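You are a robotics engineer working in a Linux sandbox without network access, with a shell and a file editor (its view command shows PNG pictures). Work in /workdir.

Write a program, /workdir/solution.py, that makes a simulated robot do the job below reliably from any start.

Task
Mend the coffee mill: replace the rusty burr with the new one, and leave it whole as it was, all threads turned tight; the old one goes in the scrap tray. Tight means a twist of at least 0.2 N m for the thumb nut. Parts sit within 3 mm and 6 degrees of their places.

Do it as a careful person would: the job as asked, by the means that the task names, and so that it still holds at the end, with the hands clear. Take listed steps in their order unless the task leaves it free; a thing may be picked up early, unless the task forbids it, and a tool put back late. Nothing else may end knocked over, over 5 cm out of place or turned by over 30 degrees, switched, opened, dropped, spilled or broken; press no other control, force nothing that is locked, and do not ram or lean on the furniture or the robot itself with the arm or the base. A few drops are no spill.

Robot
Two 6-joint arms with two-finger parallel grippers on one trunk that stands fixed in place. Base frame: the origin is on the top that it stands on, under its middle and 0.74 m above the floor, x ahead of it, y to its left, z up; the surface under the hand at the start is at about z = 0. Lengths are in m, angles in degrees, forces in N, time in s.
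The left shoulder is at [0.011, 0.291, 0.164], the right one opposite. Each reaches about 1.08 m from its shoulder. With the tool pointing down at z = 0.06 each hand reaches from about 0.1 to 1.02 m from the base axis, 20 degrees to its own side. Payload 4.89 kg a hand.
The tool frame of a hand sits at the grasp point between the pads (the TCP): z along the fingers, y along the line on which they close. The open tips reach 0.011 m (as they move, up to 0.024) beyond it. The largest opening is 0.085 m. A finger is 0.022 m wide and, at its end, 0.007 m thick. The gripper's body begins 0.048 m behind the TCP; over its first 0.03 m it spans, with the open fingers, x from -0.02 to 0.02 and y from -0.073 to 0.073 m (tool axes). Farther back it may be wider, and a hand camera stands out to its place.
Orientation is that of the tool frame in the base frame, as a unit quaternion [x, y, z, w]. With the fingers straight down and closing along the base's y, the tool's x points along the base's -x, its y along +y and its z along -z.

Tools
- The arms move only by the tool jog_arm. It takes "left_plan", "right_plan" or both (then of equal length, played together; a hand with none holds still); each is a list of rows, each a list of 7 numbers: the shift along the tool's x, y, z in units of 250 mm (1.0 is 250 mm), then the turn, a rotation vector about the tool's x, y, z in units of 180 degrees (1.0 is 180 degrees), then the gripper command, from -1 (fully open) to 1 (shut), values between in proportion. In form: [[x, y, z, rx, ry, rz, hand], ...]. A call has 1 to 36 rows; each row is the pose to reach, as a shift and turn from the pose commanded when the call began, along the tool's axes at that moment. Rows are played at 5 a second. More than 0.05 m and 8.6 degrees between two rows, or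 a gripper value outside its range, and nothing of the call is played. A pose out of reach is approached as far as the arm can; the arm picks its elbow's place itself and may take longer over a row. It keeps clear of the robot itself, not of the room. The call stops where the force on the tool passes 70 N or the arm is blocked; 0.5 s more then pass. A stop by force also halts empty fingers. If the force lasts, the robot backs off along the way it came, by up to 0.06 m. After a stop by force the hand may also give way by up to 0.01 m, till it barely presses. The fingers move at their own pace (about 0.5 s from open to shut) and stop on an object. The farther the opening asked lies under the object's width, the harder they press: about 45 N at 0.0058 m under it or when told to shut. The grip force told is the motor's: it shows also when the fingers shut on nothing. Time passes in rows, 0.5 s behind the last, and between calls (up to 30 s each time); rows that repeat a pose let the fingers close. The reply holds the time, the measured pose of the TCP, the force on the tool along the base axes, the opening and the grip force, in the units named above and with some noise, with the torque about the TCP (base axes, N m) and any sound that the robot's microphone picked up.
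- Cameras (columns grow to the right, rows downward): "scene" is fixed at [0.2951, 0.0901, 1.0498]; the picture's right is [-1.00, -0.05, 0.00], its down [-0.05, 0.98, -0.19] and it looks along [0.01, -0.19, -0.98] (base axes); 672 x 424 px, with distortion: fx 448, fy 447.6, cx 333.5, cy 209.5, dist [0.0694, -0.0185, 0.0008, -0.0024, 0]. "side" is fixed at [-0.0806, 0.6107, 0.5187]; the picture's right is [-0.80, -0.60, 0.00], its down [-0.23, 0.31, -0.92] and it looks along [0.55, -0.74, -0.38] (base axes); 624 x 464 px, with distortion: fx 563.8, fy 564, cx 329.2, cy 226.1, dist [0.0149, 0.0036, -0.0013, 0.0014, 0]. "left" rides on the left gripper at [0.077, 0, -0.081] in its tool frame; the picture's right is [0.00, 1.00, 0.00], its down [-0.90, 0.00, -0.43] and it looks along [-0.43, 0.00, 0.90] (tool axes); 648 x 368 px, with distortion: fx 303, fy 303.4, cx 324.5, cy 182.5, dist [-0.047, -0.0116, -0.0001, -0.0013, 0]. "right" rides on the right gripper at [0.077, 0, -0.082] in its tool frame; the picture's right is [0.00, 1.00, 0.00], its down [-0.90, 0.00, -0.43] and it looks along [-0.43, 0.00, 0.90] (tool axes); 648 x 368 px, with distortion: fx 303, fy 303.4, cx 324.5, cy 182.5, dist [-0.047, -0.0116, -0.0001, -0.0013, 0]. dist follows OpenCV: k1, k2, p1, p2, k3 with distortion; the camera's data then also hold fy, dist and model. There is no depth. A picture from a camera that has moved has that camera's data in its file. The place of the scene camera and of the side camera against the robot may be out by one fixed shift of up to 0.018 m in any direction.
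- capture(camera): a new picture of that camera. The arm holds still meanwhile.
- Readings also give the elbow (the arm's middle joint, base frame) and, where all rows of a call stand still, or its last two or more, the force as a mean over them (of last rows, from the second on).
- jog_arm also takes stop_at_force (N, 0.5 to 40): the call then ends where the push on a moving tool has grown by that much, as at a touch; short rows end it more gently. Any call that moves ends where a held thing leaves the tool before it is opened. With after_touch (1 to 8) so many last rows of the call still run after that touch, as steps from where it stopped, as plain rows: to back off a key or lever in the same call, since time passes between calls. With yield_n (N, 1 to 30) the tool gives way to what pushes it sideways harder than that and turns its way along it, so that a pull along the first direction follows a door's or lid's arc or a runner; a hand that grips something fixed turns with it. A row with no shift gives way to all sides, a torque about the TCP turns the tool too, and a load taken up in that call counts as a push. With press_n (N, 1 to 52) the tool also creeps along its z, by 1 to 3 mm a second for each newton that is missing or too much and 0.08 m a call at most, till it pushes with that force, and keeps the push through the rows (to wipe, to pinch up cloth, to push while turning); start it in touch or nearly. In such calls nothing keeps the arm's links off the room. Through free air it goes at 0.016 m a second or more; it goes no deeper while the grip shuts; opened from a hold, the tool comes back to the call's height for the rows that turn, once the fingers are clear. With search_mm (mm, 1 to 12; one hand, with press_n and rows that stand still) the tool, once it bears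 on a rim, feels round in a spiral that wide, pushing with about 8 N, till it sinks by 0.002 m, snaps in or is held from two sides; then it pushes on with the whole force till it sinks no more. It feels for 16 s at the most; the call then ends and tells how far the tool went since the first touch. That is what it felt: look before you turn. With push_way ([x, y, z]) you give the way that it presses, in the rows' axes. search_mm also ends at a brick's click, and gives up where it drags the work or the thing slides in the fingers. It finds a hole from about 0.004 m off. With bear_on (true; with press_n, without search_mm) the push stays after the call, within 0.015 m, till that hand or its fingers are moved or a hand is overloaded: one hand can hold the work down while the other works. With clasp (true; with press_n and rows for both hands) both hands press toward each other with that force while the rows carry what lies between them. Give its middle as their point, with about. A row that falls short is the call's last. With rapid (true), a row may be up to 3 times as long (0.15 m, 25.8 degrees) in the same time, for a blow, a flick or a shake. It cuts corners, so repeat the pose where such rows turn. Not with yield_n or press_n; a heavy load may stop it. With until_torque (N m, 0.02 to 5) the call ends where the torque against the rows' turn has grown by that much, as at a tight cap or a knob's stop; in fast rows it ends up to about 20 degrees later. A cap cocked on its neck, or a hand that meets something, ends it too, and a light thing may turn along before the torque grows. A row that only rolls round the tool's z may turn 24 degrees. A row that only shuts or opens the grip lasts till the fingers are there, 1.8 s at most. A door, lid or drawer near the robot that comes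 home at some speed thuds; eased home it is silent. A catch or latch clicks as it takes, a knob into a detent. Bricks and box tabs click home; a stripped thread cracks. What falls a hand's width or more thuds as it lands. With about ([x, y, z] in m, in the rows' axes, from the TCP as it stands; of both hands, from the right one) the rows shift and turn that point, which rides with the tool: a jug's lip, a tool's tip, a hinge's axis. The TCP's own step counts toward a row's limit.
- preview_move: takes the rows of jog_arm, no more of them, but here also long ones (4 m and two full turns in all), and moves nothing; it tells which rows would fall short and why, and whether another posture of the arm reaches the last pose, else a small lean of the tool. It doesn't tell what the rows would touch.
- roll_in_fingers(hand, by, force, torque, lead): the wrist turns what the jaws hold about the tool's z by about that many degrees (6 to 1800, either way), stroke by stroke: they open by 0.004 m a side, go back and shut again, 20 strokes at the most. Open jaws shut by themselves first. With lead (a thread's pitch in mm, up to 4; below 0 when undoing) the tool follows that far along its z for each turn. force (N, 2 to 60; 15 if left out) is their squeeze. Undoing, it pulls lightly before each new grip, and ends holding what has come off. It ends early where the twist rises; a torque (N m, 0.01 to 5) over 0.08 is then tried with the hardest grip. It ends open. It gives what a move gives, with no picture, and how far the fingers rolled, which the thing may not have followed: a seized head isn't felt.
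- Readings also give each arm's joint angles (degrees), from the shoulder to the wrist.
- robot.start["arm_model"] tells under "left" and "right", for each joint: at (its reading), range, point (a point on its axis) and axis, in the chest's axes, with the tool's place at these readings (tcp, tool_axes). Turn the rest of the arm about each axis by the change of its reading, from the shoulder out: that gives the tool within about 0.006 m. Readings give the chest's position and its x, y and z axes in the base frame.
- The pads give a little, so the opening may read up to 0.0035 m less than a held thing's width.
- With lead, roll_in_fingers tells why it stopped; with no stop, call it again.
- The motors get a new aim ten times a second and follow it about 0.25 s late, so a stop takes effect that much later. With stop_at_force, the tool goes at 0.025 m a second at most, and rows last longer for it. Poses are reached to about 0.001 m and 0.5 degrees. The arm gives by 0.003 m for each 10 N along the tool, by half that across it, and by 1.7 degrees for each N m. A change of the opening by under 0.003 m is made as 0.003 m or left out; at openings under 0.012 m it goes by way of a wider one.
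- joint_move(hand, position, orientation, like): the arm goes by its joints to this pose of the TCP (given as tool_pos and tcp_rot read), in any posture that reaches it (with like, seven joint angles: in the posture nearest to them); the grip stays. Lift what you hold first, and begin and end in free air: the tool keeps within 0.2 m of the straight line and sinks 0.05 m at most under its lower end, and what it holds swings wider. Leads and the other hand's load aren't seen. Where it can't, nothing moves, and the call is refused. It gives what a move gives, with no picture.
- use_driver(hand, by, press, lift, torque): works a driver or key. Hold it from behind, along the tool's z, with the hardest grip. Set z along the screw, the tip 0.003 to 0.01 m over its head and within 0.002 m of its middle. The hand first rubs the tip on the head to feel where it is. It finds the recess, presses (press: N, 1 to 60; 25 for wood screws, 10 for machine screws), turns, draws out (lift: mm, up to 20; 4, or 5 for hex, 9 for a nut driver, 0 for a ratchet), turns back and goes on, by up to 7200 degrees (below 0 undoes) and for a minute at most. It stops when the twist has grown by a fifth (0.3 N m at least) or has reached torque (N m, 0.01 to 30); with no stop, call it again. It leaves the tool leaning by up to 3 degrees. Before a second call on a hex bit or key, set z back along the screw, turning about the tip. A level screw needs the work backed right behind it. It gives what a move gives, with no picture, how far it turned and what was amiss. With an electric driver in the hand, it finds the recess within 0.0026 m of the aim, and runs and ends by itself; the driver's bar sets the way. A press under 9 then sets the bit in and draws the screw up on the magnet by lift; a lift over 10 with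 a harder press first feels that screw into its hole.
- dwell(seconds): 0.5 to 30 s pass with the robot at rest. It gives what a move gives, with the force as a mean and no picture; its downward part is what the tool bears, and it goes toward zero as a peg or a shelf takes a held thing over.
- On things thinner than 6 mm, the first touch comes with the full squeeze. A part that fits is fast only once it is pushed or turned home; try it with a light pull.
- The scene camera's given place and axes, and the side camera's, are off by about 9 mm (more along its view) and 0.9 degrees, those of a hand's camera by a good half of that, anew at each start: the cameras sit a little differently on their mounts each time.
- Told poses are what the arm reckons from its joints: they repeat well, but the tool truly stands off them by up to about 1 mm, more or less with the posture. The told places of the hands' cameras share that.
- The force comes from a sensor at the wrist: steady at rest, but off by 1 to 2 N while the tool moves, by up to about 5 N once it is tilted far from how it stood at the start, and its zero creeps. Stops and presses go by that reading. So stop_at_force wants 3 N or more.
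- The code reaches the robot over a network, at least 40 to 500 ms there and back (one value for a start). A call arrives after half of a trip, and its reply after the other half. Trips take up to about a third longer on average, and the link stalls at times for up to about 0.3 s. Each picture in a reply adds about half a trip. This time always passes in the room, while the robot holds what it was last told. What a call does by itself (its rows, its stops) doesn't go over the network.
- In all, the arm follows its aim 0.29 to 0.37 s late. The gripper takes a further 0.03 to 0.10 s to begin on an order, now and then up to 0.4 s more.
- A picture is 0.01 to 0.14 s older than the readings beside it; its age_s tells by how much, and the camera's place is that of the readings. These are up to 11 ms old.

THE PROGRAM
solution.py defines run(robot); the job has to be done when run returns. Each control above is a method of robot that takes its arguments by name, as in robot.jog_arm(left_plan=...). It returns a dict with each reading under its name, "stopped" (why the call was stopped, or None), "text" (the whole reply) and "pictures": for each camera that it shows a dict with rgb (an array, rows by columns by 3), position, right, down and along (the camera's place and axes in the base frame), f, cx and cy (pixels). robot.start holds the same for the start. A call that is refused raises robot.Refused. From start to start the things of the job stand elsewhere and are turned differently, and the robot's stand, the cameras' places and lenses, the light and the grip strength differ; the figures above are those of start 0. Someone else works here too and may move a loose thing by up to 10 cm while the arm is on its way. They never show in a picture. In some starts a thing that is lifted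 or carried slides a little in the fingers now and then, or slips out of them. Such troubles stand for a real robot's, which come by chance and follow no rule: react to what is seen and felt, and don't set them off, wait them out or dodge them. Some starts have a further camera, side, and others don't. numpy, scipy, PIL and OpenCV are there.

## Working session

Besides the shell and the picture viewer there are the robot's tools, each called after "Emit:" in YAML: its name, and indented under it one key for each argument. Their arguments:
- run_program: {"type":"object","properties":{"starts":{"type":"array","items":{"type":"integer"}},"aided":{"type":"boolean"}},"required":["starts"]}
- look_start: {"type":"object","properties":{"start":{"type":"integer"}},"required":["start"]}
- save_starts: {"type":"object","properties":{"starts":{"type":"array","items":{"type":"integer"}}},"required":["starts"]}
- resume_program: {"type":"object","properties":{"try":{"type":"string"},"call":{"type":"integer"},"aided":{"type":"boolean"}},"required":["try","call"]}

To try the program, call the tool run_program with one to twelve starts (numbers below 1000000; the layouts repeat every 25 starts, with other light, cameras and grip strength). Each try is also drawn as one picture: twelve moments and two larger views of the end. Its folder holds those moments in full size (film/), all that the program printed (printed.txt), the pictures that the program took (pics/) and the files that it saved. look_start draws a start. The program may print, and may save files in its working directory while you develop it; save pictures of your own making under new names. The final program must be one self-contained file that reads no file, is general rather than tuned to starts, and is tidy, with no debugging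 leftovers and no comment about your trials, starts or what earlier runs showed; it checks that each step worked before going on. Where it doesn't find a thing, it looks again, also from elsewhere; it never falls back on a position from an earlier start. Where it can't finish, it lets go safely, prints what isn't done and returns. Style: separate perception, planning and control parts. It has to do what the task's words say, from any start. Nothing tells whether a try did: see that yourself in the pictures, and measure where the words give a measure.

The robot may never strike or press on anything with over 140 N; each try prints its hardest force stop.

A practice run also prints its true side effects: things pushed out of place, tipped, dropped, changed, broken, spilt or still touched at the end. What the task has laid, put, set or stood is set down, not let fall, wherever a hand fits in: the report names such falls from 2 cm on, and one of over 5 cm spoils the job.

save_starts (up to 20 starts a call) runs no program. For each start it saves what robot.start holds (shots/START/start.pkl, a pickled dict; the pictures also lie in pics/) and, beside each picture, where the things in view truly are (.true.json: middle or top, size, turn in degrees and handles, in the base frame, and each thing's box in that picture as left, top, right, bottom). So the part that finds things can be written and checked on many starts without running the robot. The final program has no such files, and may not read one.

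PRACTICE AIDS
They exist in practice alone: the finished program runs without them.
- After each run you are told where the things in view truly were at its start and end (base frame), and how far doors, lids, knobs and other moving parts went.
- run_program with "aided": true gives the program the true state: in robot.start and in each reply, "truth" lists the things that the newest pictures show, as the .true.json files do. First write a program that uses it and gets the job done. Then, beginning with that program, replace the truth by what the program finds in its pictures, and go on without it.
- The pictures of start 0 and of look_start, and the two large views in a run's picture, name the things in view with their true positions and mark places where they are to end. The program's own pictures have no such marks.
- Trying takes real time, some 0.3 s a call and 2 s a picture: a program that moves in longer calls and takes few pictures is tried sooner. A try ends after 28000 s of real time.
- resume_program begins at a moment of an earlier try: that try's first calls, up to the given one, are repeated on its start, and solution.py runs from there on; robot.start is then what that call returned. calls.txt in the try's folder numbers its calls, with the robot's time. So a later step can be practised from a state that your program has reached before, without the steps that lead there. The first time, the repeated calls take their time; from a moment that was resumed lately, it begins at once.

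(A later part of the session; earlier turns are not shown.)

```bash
                return
        raise Trouble(f"the {hand.load.name} sticks on the shaft")

    def measure_load(self):
        """Note it if the last picture shows that the held part has slid in the fingers."""
        hand = self.hand
        hold, corners = self.observer.find_load(self.view), hand.load.corners
        if hold and np.linalg.norm(hold.apply(corners) - hand.hold.apply(corners), axis=1).mean() > 0.002:
            hand.hold = hold

    def carry_over(self, places, merits, lift=HOVER):
        """Bring the load to lift above the best of the places; give that place."""
        hovers = [place.raised(lift) @ self.hand.hold.inverse() for place in places]
        return places[self.go_to_best(hovers, self.hand.opening, merits)]

    def carry_to(self, target, touching, lift=HOVER):
        """Bring the load to lift above the target, a round one turned as suits the arm."""
        hand = self.hand
        turns = range(0, 360, 15) if hand.load.is_round else (0,)
        places = [target @ standing(0, 0, yaw) for yaw in turns]
        poses = [place @ hand.hold.inverse() for place in places]
        merits = self.planner.rate(hand, poses, hand.grip.opening, touching, lift)
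        if hand.load in (HOPPER, COVER):
            merits[1:] *= 0.5
        return self.carry_over(places, merits, lift)

    def let_go(self, place):
        hand = self.hand
        self.world[hand.load], hand.load = place, None
        hand.set_opening(hand.grip.opening)

    def lower_to(self, place):
        """Lower the load on to a level surface."""
        hand = self.hand
        self.measure_load()
        goal = place @ hand.hold.inverse()
        hand.slide(goal.raised(0.03))
        for _ in range(3):
            before = hand.pose.p[2]
            hand.slide(goal.raised(-0.003), 0.004, force=7 if hand.load is HOPPER else 4)
            if hand.pose.p[2] < goal.p[2] + 0.003 or hand.pose.p[2] > before - 0.002:
                break
        if hand.measured.p[2] > goal.p[2] + 0.01:
            hand.slide(goal.raised(self.HOVER))
            self.planner.bad_spots.append(place)
            raise Setback(f"the {hand.load.name} met something on its way down")

    def leave(self, place):
        """Let go of the load, draw back and see where it has come to rest."""
        hand, thing = self.hand, self.hand.load
        self.let_go(place)
        hand.slide(hand.pose.shifted(self.way_out(thing, hand.grip)), 0.015, rest=1)
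        if not (self.stands_on_table(thing) and self.spot(thing)):
            self.missing = thing
            self.take_stock()

    def park(self):
        """Set the load down on a free spot of the table."""
        hand = self.hand
        place = self.carry_over(*self.planner.parking(hand, hand.load, hand.grip))
        self.view = hand.look()
        self.observer.refresh(self.view)
        self.lower_to(place)
        self.leave(place)

    def take(self, thing, liking=1.0):
        """Pick a part up by a proper grip or, where none serves, by a makeshift one."""
        hand, merits = self.hand, np.zeros(1)
        if thing in self.stack or self.stands_on_table(thing):
            merits = liking * self.planner.rate_grips(hand, thing, level(self.world[thing]))
        if thing not in self.stack and merits.max() < 0.2:
            grip = self.planner.makeshift_grip(hand, thing)
            if grip:
                return self.pick(thing, [grip], np.ones(1))
        if not merits.any():
            raise NoWay(f"no grip reaches the {thing.name}")
        return self.pick(thing, GRIPS[thing], merits)

    def fetch(self, thing, liking=1.0):
        """Get a part into a proper grip, first standing it up within easy reach if need be."""
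        for _ in range(self.TRIES):
            if not self.hand.load:
                self.take(thing, liking)
            if self.hand.grip in GRIPS[thing]:
                return
            self.park()
        raise Trouble(f"the {thing.name} cannot be brought into a proper grip")

    def set_aside(self, thing):
        """Stand a part on a free spot of the table."""
        for _ in range(self.TRIES):
            if self.stands_on_table(thing):
                return
            if not self.hand.load:
                self.take(thing)
            self.park()
        raise Trouble(f"the {thing.name} cannot be stood on the table")

    def withdraw(self):
        """Set down whatever is held, and lift the open hand clear."""
        hand = self.hand
        if hand.load:
            with suppress(Trouble):
                self.rise()
                self.park()
        with suppress(Trouble):
            if hand.load:
                hand.slide(hand.pose.raised(-hand.pose.p[2]), 0.005, force=7)
                self.let_go(hand.pose @ hand.hold)
        hand.set_opening(max(hand.asked, min(hand.opening + 0.008, MAX_OPENING)))
        self.rise()
        with suppress(Trouble):
            self.go_to_best([hand.pose.raised(max(0.0, 0.34 - hand.pose.p[2]))], hand.asked)


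class Repair(Worker):
    """The steps of the repair. Each can be begun anew from wherever a setback has left it."""

    TIGHT = 0.36        # N m on the thumb nut, well over the 0.2 that is asked
    SWING = 166.0       # how far the wrist rolls each way
    CRANK_DRAG = 5.0    # about how far the nut takes the crank along as it comes down on it
    crank_yaw = 0.0     # which way the crank pointed at first, against the box

    def steps(self):
        return [("find the things", self.survey),
                ("take the thumb nut off", self.undo_nut),
                *[(f"take the {t.name} off", self.set_aside, t) for t in (CRANK, COVER, HOPPER)],
                ("put the rusty burr in the scrap tray", self.scrap_old_burr),
                *[(f"put the {t.name} on", self.put_on, t) for t in (NEW_BURR, HOPPER, COVER, CRANK)],
                ("turn the thumb nut tight", self.do_up_nut),
                ("look the work over", self.look_over)]

    # ---- looking the work over -------------------------------------------------------

    def survey(self):
        """Fold the right arm away, find the things and calibrate the left camera on the mill."""
        self.hand.follow(line(self.hand.pose, SURVEY[0]), MAX_OPENING)
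        views = [self.hand.look()]
        if self.idle_hand.follow(self.planner.arms["right"].fold(self.idle_hand.pose)):
            raise Setback("the right arm did not fold away")
        self.go_to_best(SURVEY[1:], MAX_OPENING)
        views.append(self.hand.look())
        if not any(self.observer.find([view], BOX) for view in reversed(views)):
            self.missing = BOX
        views += self.attempt(self.calibrate)
        for view in views:
            view.mount = self.hand.mount
        for thing in (LEAFLET, TRAY, NEW_BURR):
            if not self.observer.find(views, thing):
                self.attempt(self.hunt, thing)

    def calibrate(self):
        views, sightings = [], []
        for yaw, lean, height, back in MILL_VIEWS:
            R = tool_axes(yaw, lean)
            self.go_to_best([Pose(self.world[BOX].p + height * UP - back * R[:, 0], R)], MAX_OPENING)
            views.append(self.hand.look())
            sightings.append(self.observer.sight_mill(views[-1]))
            if not sightings[-1]:
                self.lose(BOX, "did not show where it was expected")
        mount = self.observer.calibrate(views, sightings)
        if not mount:
            self.lose(BOX, "does not stand alike in all views")
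        self.hand.mount = mount
        self.crank_yaw = self.world[CRANK].yaw - self.world[BOX].yaw
        return views

    def look_over(self):
        self.hunt(TRAY)
        self.scrap_old_burr()

    # ---- the parts on the shaft ------------------------------------------------------

    def home(self, thing):
        """The pose in which a part goes on to the mill."""
        yaw = self.crank_yaw + self.CRANK_DRAG if thing is CRANK else 0.0
        return self.world[BOX] @ standing(0, 0, yaw, thing.seat)

    def old_burr_is_scrapped(self):
        if OLD_BURR not in self.world:
            return False
        in_tray = self.world[TRAY].inverse() @ self.world[OLD_BURR]
        return np.all(np.abs(in_tray.apply(OLD_BURR.corners.mean(axis=0))) < (0.048, 0.038, 0.028))

    def scrap_old_burr(self):
        if self.old_burr_is_scrapped():
            return
        self.fetch(OLD_BURR)
        turned = self.carry_to(self.world[TRAY].raised(TRAY_FLOOR), [TRAY]).R
        self.confirm(TRAY, 0.012)
        place = Pose(self.world[TRAY].p + TRAY_FLOOR * UP, turned)
        self.lower_to(place)
        self.leave(place)
        if not self.observer.find([self.view], TRAY):
            self.lose(TRAY, "did not show where it was expected")
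        if not self.old_burr_is_scrapped():
            raise Setback("the rusty burr is not in the tray")

    def bring_over_shaft(self, thing):
        """Hold a part true over the shaft; give the tool's pose that would seat it."""
        hand = self.hand
        fits = self.planner.rate_grips(hand, thing, self.home(thing))
        self.fetch(thing, {CRANK: fits, NEW_BURR: 1.0}.get(thing, 0.6 + 0.4 * fits))
        before = self.home(thing)
        place = self.carry_to(before, self.observer.company(BOX), SHAFT_TOP + 0.022 - thing.seat)
        if thing is not HOPPER:
            self.confirm(BOX, 0.012)
        elif self.spot(BOX, Observer.SURE) and gap(before, self.home(thing)) > 0.012:
            raise Setback("the mill box has moved")
        self.measure_load()
        return self.home(thing) @ before.inverse() @ place @ hand.hold.inverse()

    def work_down(self, height):
        """Lower the load, feeling for its way where it catches; tell whether it rests at height."""
        hand, in_vain = self.hand, 0
        for _ in range(12):
            before = hand.pose.p[2]
            hand.slide(hand.pose.raised(height - 0.005 - before), 0.004,
                       force=7 if hand.load is HOPPER else 5)
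            caught = hand.pose.p[2]
            if caught < height + 0.0025 or in_vain == 2:
                break
            if caught > before - 0.008:
                hand.feel_for_hole()
                in_vain += hand.pose.p[2] > caught - 0.002
        return abs(hand.measured.p[2] - height) < 0.0035

    def put_on(self, thing):
        """Slide a part down the shaft on to its seat."""
        hand = self.hand
        if thing in self.stack:
            return
        seated = self.bring_over_shaft(thing)
        entry = seated.raised(SHAFT_TOP - thing.seat)
        hand.slide(entry.raised(0.006), 0.01, rest=2)
        if not self.work_down(seated.p[2]):
            self.lift_off_shaft()
            self.park()
            self.lose(BOX, f"did not take the {thing.name} down to its seat")
        self.let_go(self.home(thing))
        self.stack.append(thing)
        hand.slide(hand.pose.raised(0.02), 0.005, force=10)
        hand.slide(hand.pose.raised(entry.p[2] + 0.025 - hand.pose.p[2]), rest=1)
        if not self.spot(thing):
            self.lose(thing, "did not show on the mill")

    def crank_error(self):
        return wrap(self.world[CRANK].yaw - self.world[BOX].yaw - self.crank_yaw)

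    def turn_crank(self, to):
        """Lead the loose crank round by its knob to so many degrees from where it was at first."""
        hand = self.hand
        grip = self.reach_round(CRANK, KNOB_GRIPS)
        hand.set_opening(grip.width)
        angle = float(np.clip(to - self.crank_error(), -24, 24))
        shaft = standing(*self.world[BOX].p[:2])
        hand.follow([shaft @ standing(0, 0, part) @ shaft.inverse() @ hand.pose
                     for part in np.linspace(0, angle, 9)[1:]], stop_at_force=10)
        self.world.update(moved({CRANK: self.world[CRANK]}, 0, 0, 0, angle))
        hand.set_opening(grip.opening)
        hand.slide(hand.pose.raised(0.05), rest=1)
        self.confirm(CRANK, 0.012)

    # ---- the thumb nut ---------------------------------------------------------------

    def on_nut(self, height):
        """The TCP's place for the nut at this height."""
        return self.world[BOX].p + GRIPS[NUT][0].tool.p + height * UP

    def stroke(self, angle, **options):
        """Roll the open hand back, then turn the nut by angle; anticlockwise undoes it."""
        hand, height = self.hand, self.world[NUT].p[2]
        hand.roll(hand.wrist_roll + angle / 2, 0.038, self.on_nut(height))
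        begin = hand.wrist_roll
        hand.roll(begin - angle / 2, 0.024, self.on_nut(height + angle / 360 * THREAD_PITCH), **options)
        if hand.opening < 0.025:
            hand.set_opening(0.046)
            self.lose(NUT, "was not between the fingers")
        felt = 0.7 * (hand.measured.p - self.on_nut(height))
        self.world.update(moved({t: self.world[t] for t in self.observer.company(BOX)}, *felt[:2]))
        height += (hand.wrist_roll - begin) / 360 * THREAD_PITCH
        self.world[NUT] = self.world[BOX].raised(np.clip(height, NUT.seat, NUT.seat + THREAD_LENGTH))
        return height - NUT.seat

    def nut_is_free(self):
        """Pull lightly on the gripped nut; tell whether it comes along."""
        hand = self.hand
        before, low = hand.pose, hand.measured.p[2]
        if not hand.slide(before.raised(0.005), 0.0015, force=8) and hand.measured.p[2] > low + 0.0035:
            return True
        hand.slide(before)
        return False

    def undo_nut(self):
        hand = self.hand
        if NUT in self.stack:
            grip = self.reach_round(NUT, GRIPS[NUT])
            for _ in range(14):
                if self.stroke(2 * self.SWING) > THREAD_LENGTH + 0.0003:
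                    hand.set_opening(0.0)
                    if self.nut_is_free():
                        break
            else:
                raise Trouble("the thumb nut does not come off")
            self.world[NUT] = hand.measured @ grip.tool.inverse()
            self.take_up(NUT, grip)
        self.set_aside(NUT)

    def start_nut(self):
        """Set the nut on the shaft and turn it until the thread holds it."""
        hand = self.hand
        self.bring_over_shaft(NUT)
        hand.roll(hand.wrist_roll - self.SWING, hand.asked)
        first_thread = self.home(NUT).raised(THREAD_LENGTH)
        entry = hand.pose.shifted(first_thread.p - (hand.pose @ hand.hold).p)
        hand.slide(entry.raised(0.009), 0.01, rest=2)
        hand.slide(entry.raised(-0.003), 0.002, force=4)
        if hand.measured.p[2] > entry.p[2] + 0.0015:
            hand.feel_for_hole()
        axis = [float(v) for v in hand.hold.p * [1, 1, 0]]
        hand.roll(2 * self.SWING, hand.asked, press_n=4, until_torque=0.15, about=axis)
        if self.nut_is_free():
            self.lift_off_shaft()
            self.park()
            self.lose(BOX, "did not take the thumb nut on its thread")
        self.let_go(first_thread.raised(-THREAD_PITCH))
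        self.stack.append(NUT)

    def run_nut_down(self):
        """Turn the nut with a light grip; tell whether it has come to bear on the crank."""
        for _ in range(12):
            if self.stroke(-2 * self.SWING, until_torque=0.12) < 0.001 and self.hand.reading["stopped"]:
                return True
        return False

    def tighten_nut(self):
        """Turn the nut in small steps with the hardest grip; tell whether it has become tight."""
        hand = self.hand
        hand.roll(min(hand.wrist_roll, 0), 0.038, self.on_nut(NUT.seat))
        hand.stand_still()
        zero = hand.twist
        hand.set_opening(0.0)
        for _ in range(30):
            hand.roll(4, 0.0)
            if hand.twist - zero > self.TIGHT:
                return True
        return False

    def leave_nut(self):
        self.hand.set_opening(0.046)
        self.hand.slide(self.hand.pose.raised(0.05), rest=1)

    def do_up_nut(self):
        """Screw the nut on and tighten it, with the crank pointing as it did at first."""
        if NUT in self.stack:
            if abs(self.crank_error()) > 3:
                self.reach_round(NUT, GRIPS[NUT])
                self.stroke(120)
                self.leave_nut()
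                self.turn_crank(0.7)
            self.reach_round(NUT, GRIPS[NUT])
        else:
            for _ in range(10):
                if not self.hand.load and abs(self.crank_error() - self.CRANK_DRAG) > 4:
                    self.turn_crank(self.CRANK_DRAG)
            self.start_nut()
        if not self.run_nut_down():
            self.leave_nut()
            self.undo_nut()
            raise Setback("the thumb nut did not run down its thread")
        tight = self.tighten_nut()
        self.leave_nut()
        self.confirm(CRANK, 0.012)
        if not tight:
            raise Setback("the thumb nut did not get tight")
        if abs(self.crank_error()) > 3:
            raise Setback("the crank has turned with the nut")


def run(robot):
    repair = Repair(robot)
    steps = repair.steps()
    try:
        while steps:
            repair.attempt(*steps[0][1:])
            steps.pop(0)
        print("The mill is mended.")
    except (Trouble, robot.Refused) as trouble:
        print(f"Stopped: {trouble}. Not done: {'; '.join(step[0] for step in steps)}.")
    with suppress(robot.Refused):
        repair.withdraw()
EOF
sed -i 's/^import itertools$/import itertools\nfrom contextlib import suppress/' src/a_geometry.py; dev/build.sh src/e_job.py dev/rec.py; grep -n "undo_nut" runs/012_start1/trace.txt | sed -n 3,8p | cut -c1-170;  grep -n "nut_is_free" runs/012_start1/trace.txt | cut -c1-170
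```

```text
2012 solution.py
22:16 undo_nut/reach_round/slide t 31.8 l [0.3861, -0.1823, 0.2077] F [-0.7, 0.1, 0.6] Tz 0.01 w 0.0464 g 0.0 q6 -91.3
23:17 undo_nut/reach_round/confirm/spot capture
25:18 undo_nut/reach_round/slide t 33.1 l [0.3846, -0.1811, 0.2068] F [0.5, 0.4, 1.3] Tz 0.0 w 0.0464 g 0.0 q6 -91.2
26:19 undo_nut/stroke/roll t 35.1 l [0.3855, -0.182, 0.2077] F [0.2, 0.3, 0.1] Tz -0.02 w 0.0385 g 0.0 q6 -166.3
27:20 undo_nut/stroke/roll t 39.2 l [0.386, -0.1815, 0.2087] F [1.9, 2.9, 0.4] Tz -0.05 w 0.0259 g 6.8 q6 166.3
28:21 undo_nut/stroke/roll t 43.4 l [0.3855, -0.1818, 0.2084] F [0.6, 0.3, 0.6] Tz 0.0 w 0.0374 g 0.2 q6 -166.7
40:33 undo_nut/nut_is_free/slide t 90.9 l [0.3861, -0.1818, 0.2204] F [-0.8, 0.3, -0.8] Tz -0.01 w 0.0259 g 6.6 q6 166.3
398:260 start_nut/nut_is_free/slide t 509.5 l [0.3854, -0.1815, 0.214] F [0.2, 2.8, -6.5] Tz 0.0 w 0.0259 g 35.2 q6 -166.6
399:261 start_nut/nut_is_free/slide t 510.4 l [0.3853, -0.1815, 0.2139] F [-1.0, 4.7, 1.6] Tz 0.0 w 0.0259 g 35.4 q6 -166.6
```

```bash
cd /workdir && ls && wc -l src/*.py dev/* && cat src/a_geometry.py
```

```text
__pycache__
dev
pics
runs
shots
solution.py
src
src_v1
start0
   272 src/a_geometry.py
   515 src/b_perception.py
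   423 src/c_planning.py
   123 src/d_control.py
   591 src/e_job.py
    82 dev/base.py
     4 dev/build.sh
    19 dev/e1.py
    25 dev/e2.py
    28 dev/e3.py
    64 dev/e4.py
    64 dev/e5.py
    50 dev/e6.py
    26 dev/e7.py
    26 dev/ev.py
    73 dev/lib0.py
    42 dev/lib1.py
    17 dev/mont.py
    16 dev/p1.py
    17 dev/p2.py
    82 dev/rec.py
     7 dev/sub.py
    11 dev/tk.py
    30 dev/tp.py
    15 dev/tp2.py
     3 dev/tr.sh
    32 dev/tri.py
  2657 total
"""Mend the coffee mill: strip it, swap the burr, build it up again and tighten the thumb nut.

The file has five parts: geometry and the models of the things, perception, planning,
control, and the job that ties them together. Lengths are in m, angles in degrees.
"""
import itertools
from contextlib import suppress
from dataclasses import dataclass, field, replace

import cv2
import numpy as np
from scipy import ndimage
from scipy.spatial.transform import Rotation

# ======================================================================================
# Geometry and models
# ======================================================================================

UP = np.array([0.0, 0.0, 1.0])
FINGERS_DOWN = np.diag([-1.0, 1.0, -1.0])


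def unit(v):
    return v / np.maximum(np.linalg.norm(v, axis=-1, keepdims=True), 1e-12)


def ramp(values, low, high):
    return np.clip((values - low) / (high - low), 0, 1)


def wrap(angle, period=360.0):
    return (angle + period / 2) % period - period / 2


def turn(x=0.0, y=0.0, z=0.0):
    """The matrix of a rotation vector."""
    return cv2.Rodrigues(np.radians([x, y, z]))[0]


def rotation_vector(R):
    return Rotation.from_matrix(R).as_rotvec(degrees=True)


class Pose:
    """A place p and axes R; poses compose with @."""

    def __init__(self, p=(0.0, 0.0, 0.0), R=None):
        self.p = np.array(p, float)
        self.R = np.eye(3) if R is None else R

    def __matmul__(self, other):
        return Pose(self.apply(other.p), self.R @ other.R)

    def apply(self, points):
        return np.asarray(points) @ self.R.T + self.p

    def inverse(self):
        return Pose(-self.R.T @ self.p, self.R.T)

    def shifted(self, shift):
        return Pose(self.p + shift, self.R)

    def raised(self, height):
        return self.shifted(height * UP)

    @property
    def yaw(self):
        """The turn about the vertical that is left when the tilt is taken out."""
        R = self.R
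        return float(np.degrees(np.arctan2(R[1, 0] - R[0, 1], R[0, 0] + R[1, 1])))

    @property
    def tilt(self):
        return float(np.degrees(np.arccos(np.clip(self.R[2, 2], -1, 1))))


def standing(x, y, yaw=0.0, z=0.0):
    return Pose((x, y, z), turn(z=yaw))


def level(pose):
    return standing(*pose.p[:2], pose.yaw, pose.p[2])


def tool_axes(yaw, lean=0.0):
    """Fingers down, turned by yaw; a lean above 0 lifts the camera over the fingertips."""
    return turn(z=yaw) @ FINGERS_DOWN @ turn(y=lean)


def gap(a, b):
    """The level distance between two poses."""
    return float(np.linalg.norm((a.p - b.p)[:2]))


class Solid:
    """A convex piece through level polygons, lowest first, with sample points along its edges."""

    BEARINGS = np.array([(turn(z=a) @ turn(y=b))[:, 0]
                         for a in range(0, 360, 15) for b in (-60, -30, 0, 30, 60)])

    def __init__(self, material, rings):
        self.material = material
        self.corners = np.vstack(rings)
        n, bands = len(rings[0]), len(rings) - 1
        self.normals = np.vstack([unit(np.cross(np.roll(low, -1, 0) - low, high - low))
                                  for low, high in zip(rings, rings[1:])] + [-UP, UP])
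        self.bearings = np.vstack([self.normals, self.BEARINGS])
        self.extents = (self.corners @ self.bearings.T).max(axis=0)
        self.offsets = self.extents[:len(self.normals)]
        edges = []
        for (k, ring), i in itertools.product(enumerate(rings), range(n)):
            j = (i + 1) % n
            above, below = k * n + i if k < bands else -1, (k - 1) * n + i if k else -2
            edges.append((ring[i], ring[j], (above, below)))
            if k < bands:
                edges.append((ring[j], rings[k + 1][j], (above, k * n + j)))
        samples = []
        for a, b, faces in edges:
            count = int(np.clip(np.linalg.norm(b - a) / 0.003, 1, 24))
            samples += [(a + (b - a) * (k + 0.5) / count, unit(b - a), faces) for k in range(count)]
        self.points, self.tangents, self.faces = map(np.array, zip(*samples))

    def distance(self, points):
        """How far the points are from the piece, at least; below 0 inside."""
        return (points @ self.bearings.T - self.extents).max(axis=-1)

    def outline(self, eye):
        """The edge points on the outline as seen from eye, and their anticlockwise directions."""
        facing = (self.normals @ eye > self.offsets).astype(int)
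        sense = facing[self.faces[:, 0]] - facing[self.faces[:, 1]]
        return self.points[sense != 0], (self.tangents * sense[:, None])[sense != 0]

    def entry(self, eye, points, grow):
        """Where the rays from eye (0) through the points (1) enter the piece; inf for a miss."""
        rate = (points - eye) @ self.normals.T
        rate[np.abs(rate) < 1e-12] = 1e-12
        reach = (self.offsets + grow - self.normals @ eye) / rate
        first = np.where(rate < 0, reach, 0).max(axis=1)
        last = np.where(rate > 0, reach, np.inf).min(axis=1)
        return np.where(first < last, first, np.inf)


def circle(radius, z, count, x=0.0):
    angles = 2 * np.pi * np.arange(count) / count
    return np.stack([x + radius * np.cos(angles), radius * np.sin(angles), np.full(count, z)], 1)


def lathe(material, *profile, x=0.0, sides=32):
    """A body of revolution through (radius, height) pairs."""
    return Solid(material, [circle(r / np.cos(np.pi / sides), z, sides, x) for r, z in profile])


def block(material, xs, ys, zs, top_xs=None, top_ys=None):
    """A box, or a wedge if its top has other limits."""
    def ring(across, along, z):
        (x0, x1), (y0, y1) = sorted(across), sorted(along)
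        return np.array([[x0, y0, z], [x1, y0, z], [x1, y1, z], [x0, y1, z]])
    return Solid(material, [ring(xs, ys, zs[0]), ring(top_xs or xs, top_ys or ys, zs[1])])


def plate(material, *profile, longer=0.0, corner=0.002):
    """A body through (half width, height) pairs of squares or oblongs with cut corners."""
    rings = []
    for y, z in profile:
        x = y + longer
        half = np.array([[x, corner - y, z], [x, y - corner, z], [x - corner, y, z], [corner - x, y, z]])
        rings.append(np.vstack([half, half * [-1, -1, 1]]))
    return Solid(material, rings)


@dataclass(eq=False)
class Thing:
    """A model in its own frame: z up from the middle of its foot."""
    name: str
    solids: list
    marks: tuple = ()       # circles (material, radius, height) that show on its level faces
    symmetry: float = 0.01  # the least turn that leaves it looking the same
    seat: float = 0.0       # the height of its foot in the whole mill
    corners: np.ndarray = field(init=False)

    def __post_init__(self):
        self.corners = np.vstack([solid.corners for solid in self.solids])

    @property
    def is_round(self):
        return self.symmetry < 1

    def resting(self, R, point=(0.0, 0.0, 0.0)):
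        """Its pose on the table when its axes are R and this point of it is over the origin."""
        return Pose((*(-R @ point)[:2], -(self.corners @ R[2]).min()), R)


BOX_TOP = 0.0825
SHAFT_TOP = 0.192
THREAD_PITCH = 0.00125
THREAD_LENGTH = 0.007
KNOB_X = 0.0835
CRANK_DROOP = 7.0
TRAY_FLOOR = 0.004


def burr_model(name, material):
    return Thing(name, [lathe(material, (0.016, 0), (0.0178, 0.009), (0.0105, 0.028))],
                 marks=((material, 0.0105, 0.028), ("hole", 0.0044, 0.028), ("hole", 0.0044, -0.0002)),
                 seat=0.090)


BOX = Thing("mill box",
            [plate("wood", (0.064, 0.002), (0.064, 0.006)),
             plate("wood", (0.055, 0.006), (0.055, 0.078)),
             plate("wood", (0.062, 0.078), (0.062, BOX_TOP)),
             lathe("black", (0.040, 0.084), (0.040, 0.090), (0.036, 0.096)),
             lathe("steel", (0.004, 0.090), (0.004, SHAFT_TOP), sides=16)], symmetry=90)
NEW_BURR = burr_model("new burr", "steel")
OLD_BURR = burr_model("rusty burr", "rust")
HOPPER = Thing("hopper",
               [lathe("black", (0.028, 0), (0.028, 0.028)),
                lathe("black", (0.028, 0.028), (0.043, 0.041), (0.043, 0.052), sides=64)],
               seat=0.090)
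COVER = Thing("cover",
              [lathe("brass", (0.037, 0), (0.037, 0.007)),
               lathe("brass", (0.0442, 0.008), (0.0442, 0.0092), (0.012, 0.019), sides=64),
               lathe("brass", (0.012, 0.019), (0.012, 0.033))],
              marks=(("hole", 0.0045, 0.033),), seat=0.135)
CRANK = Thing("crank",
              [lathe("steel", (0.012, 0), (0.012, 0.014)),
               block("steel", (0.010, 0.090), (-0.006, 0.006), (0.001, 0.004)),
               lathe("knob", (0.007, 0.006), (0.0131, 0.020), (0.0128, 0.0315), (0.0075, 0.036),
                     x=KNOB_X, sides=24)],
              marks=(("hole", 0.0043, 0.014),), symmetry=360, seat=0.168)
NUT = Thing("thumb nut",
            [lathe("brass", (0.0131, 0), (0.0137, 0.0008), (0.0137, 0.0134), (0.0094, 0.0182),
                   (0.0055, 0.0213), (0.002, 0.0223))],
            seat=0.182)
TRAY = Thing("scrap tray",
             [plate("red", (0.051, 0), (0.0552, 0.022), longer=0.01, corner=0.007)], symmetry=180)
LEAFLET = Thing("leaflet",
                [block("paper", (-0.097, 0.097), (-0.21, 0.21), (0, 0.265), top_xs=(0.050, 0.056))],
                symmetry=360)
STACK = (OLD_BURR, HOPPER, COVER, CRANK, NUT)

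MAX_OPENING = 0.085
PAD_HALF_WIDTH = 0.011


def tip_reach(opening):
    """How far the fingertips stand beyond the TCP; they move on an arc."""
    return 0.024 - 0.0572 + np.sqrt(0.0572 ** 2 - (opening / 2 - 0.006) ** 2)


def finger_model(opening):
    """Both fingers with their links, in the tool's frame."""
    tip, half = tip_reach(opening), opening / 2
    solids = []
    for s in (-1, 1):
        solids += [block("black", (-0.0115, 0.0115), (s * half, s * (half + 0.016)),
                         (tip - 0.040, tip), top_ys=(s * half, s * (half + 0.009))),
                   block("black", (-0.018, 0.018), (s * 0.004, s * 0.075), (-0.075, tip - 0.034),
                         top_xs=(-0.014, 0.014), top_ys=(s * half, s * (half + 0.036)))]
    return Thing("fingers", solids)


class Trouble(Exception):
    """A step cannot be done."""


class NoWay(Trouble):
    """An arm cannot get where a step needs it."""


class Setback(Trouble):
    """A step did not come off, and may be tried anew."""
```

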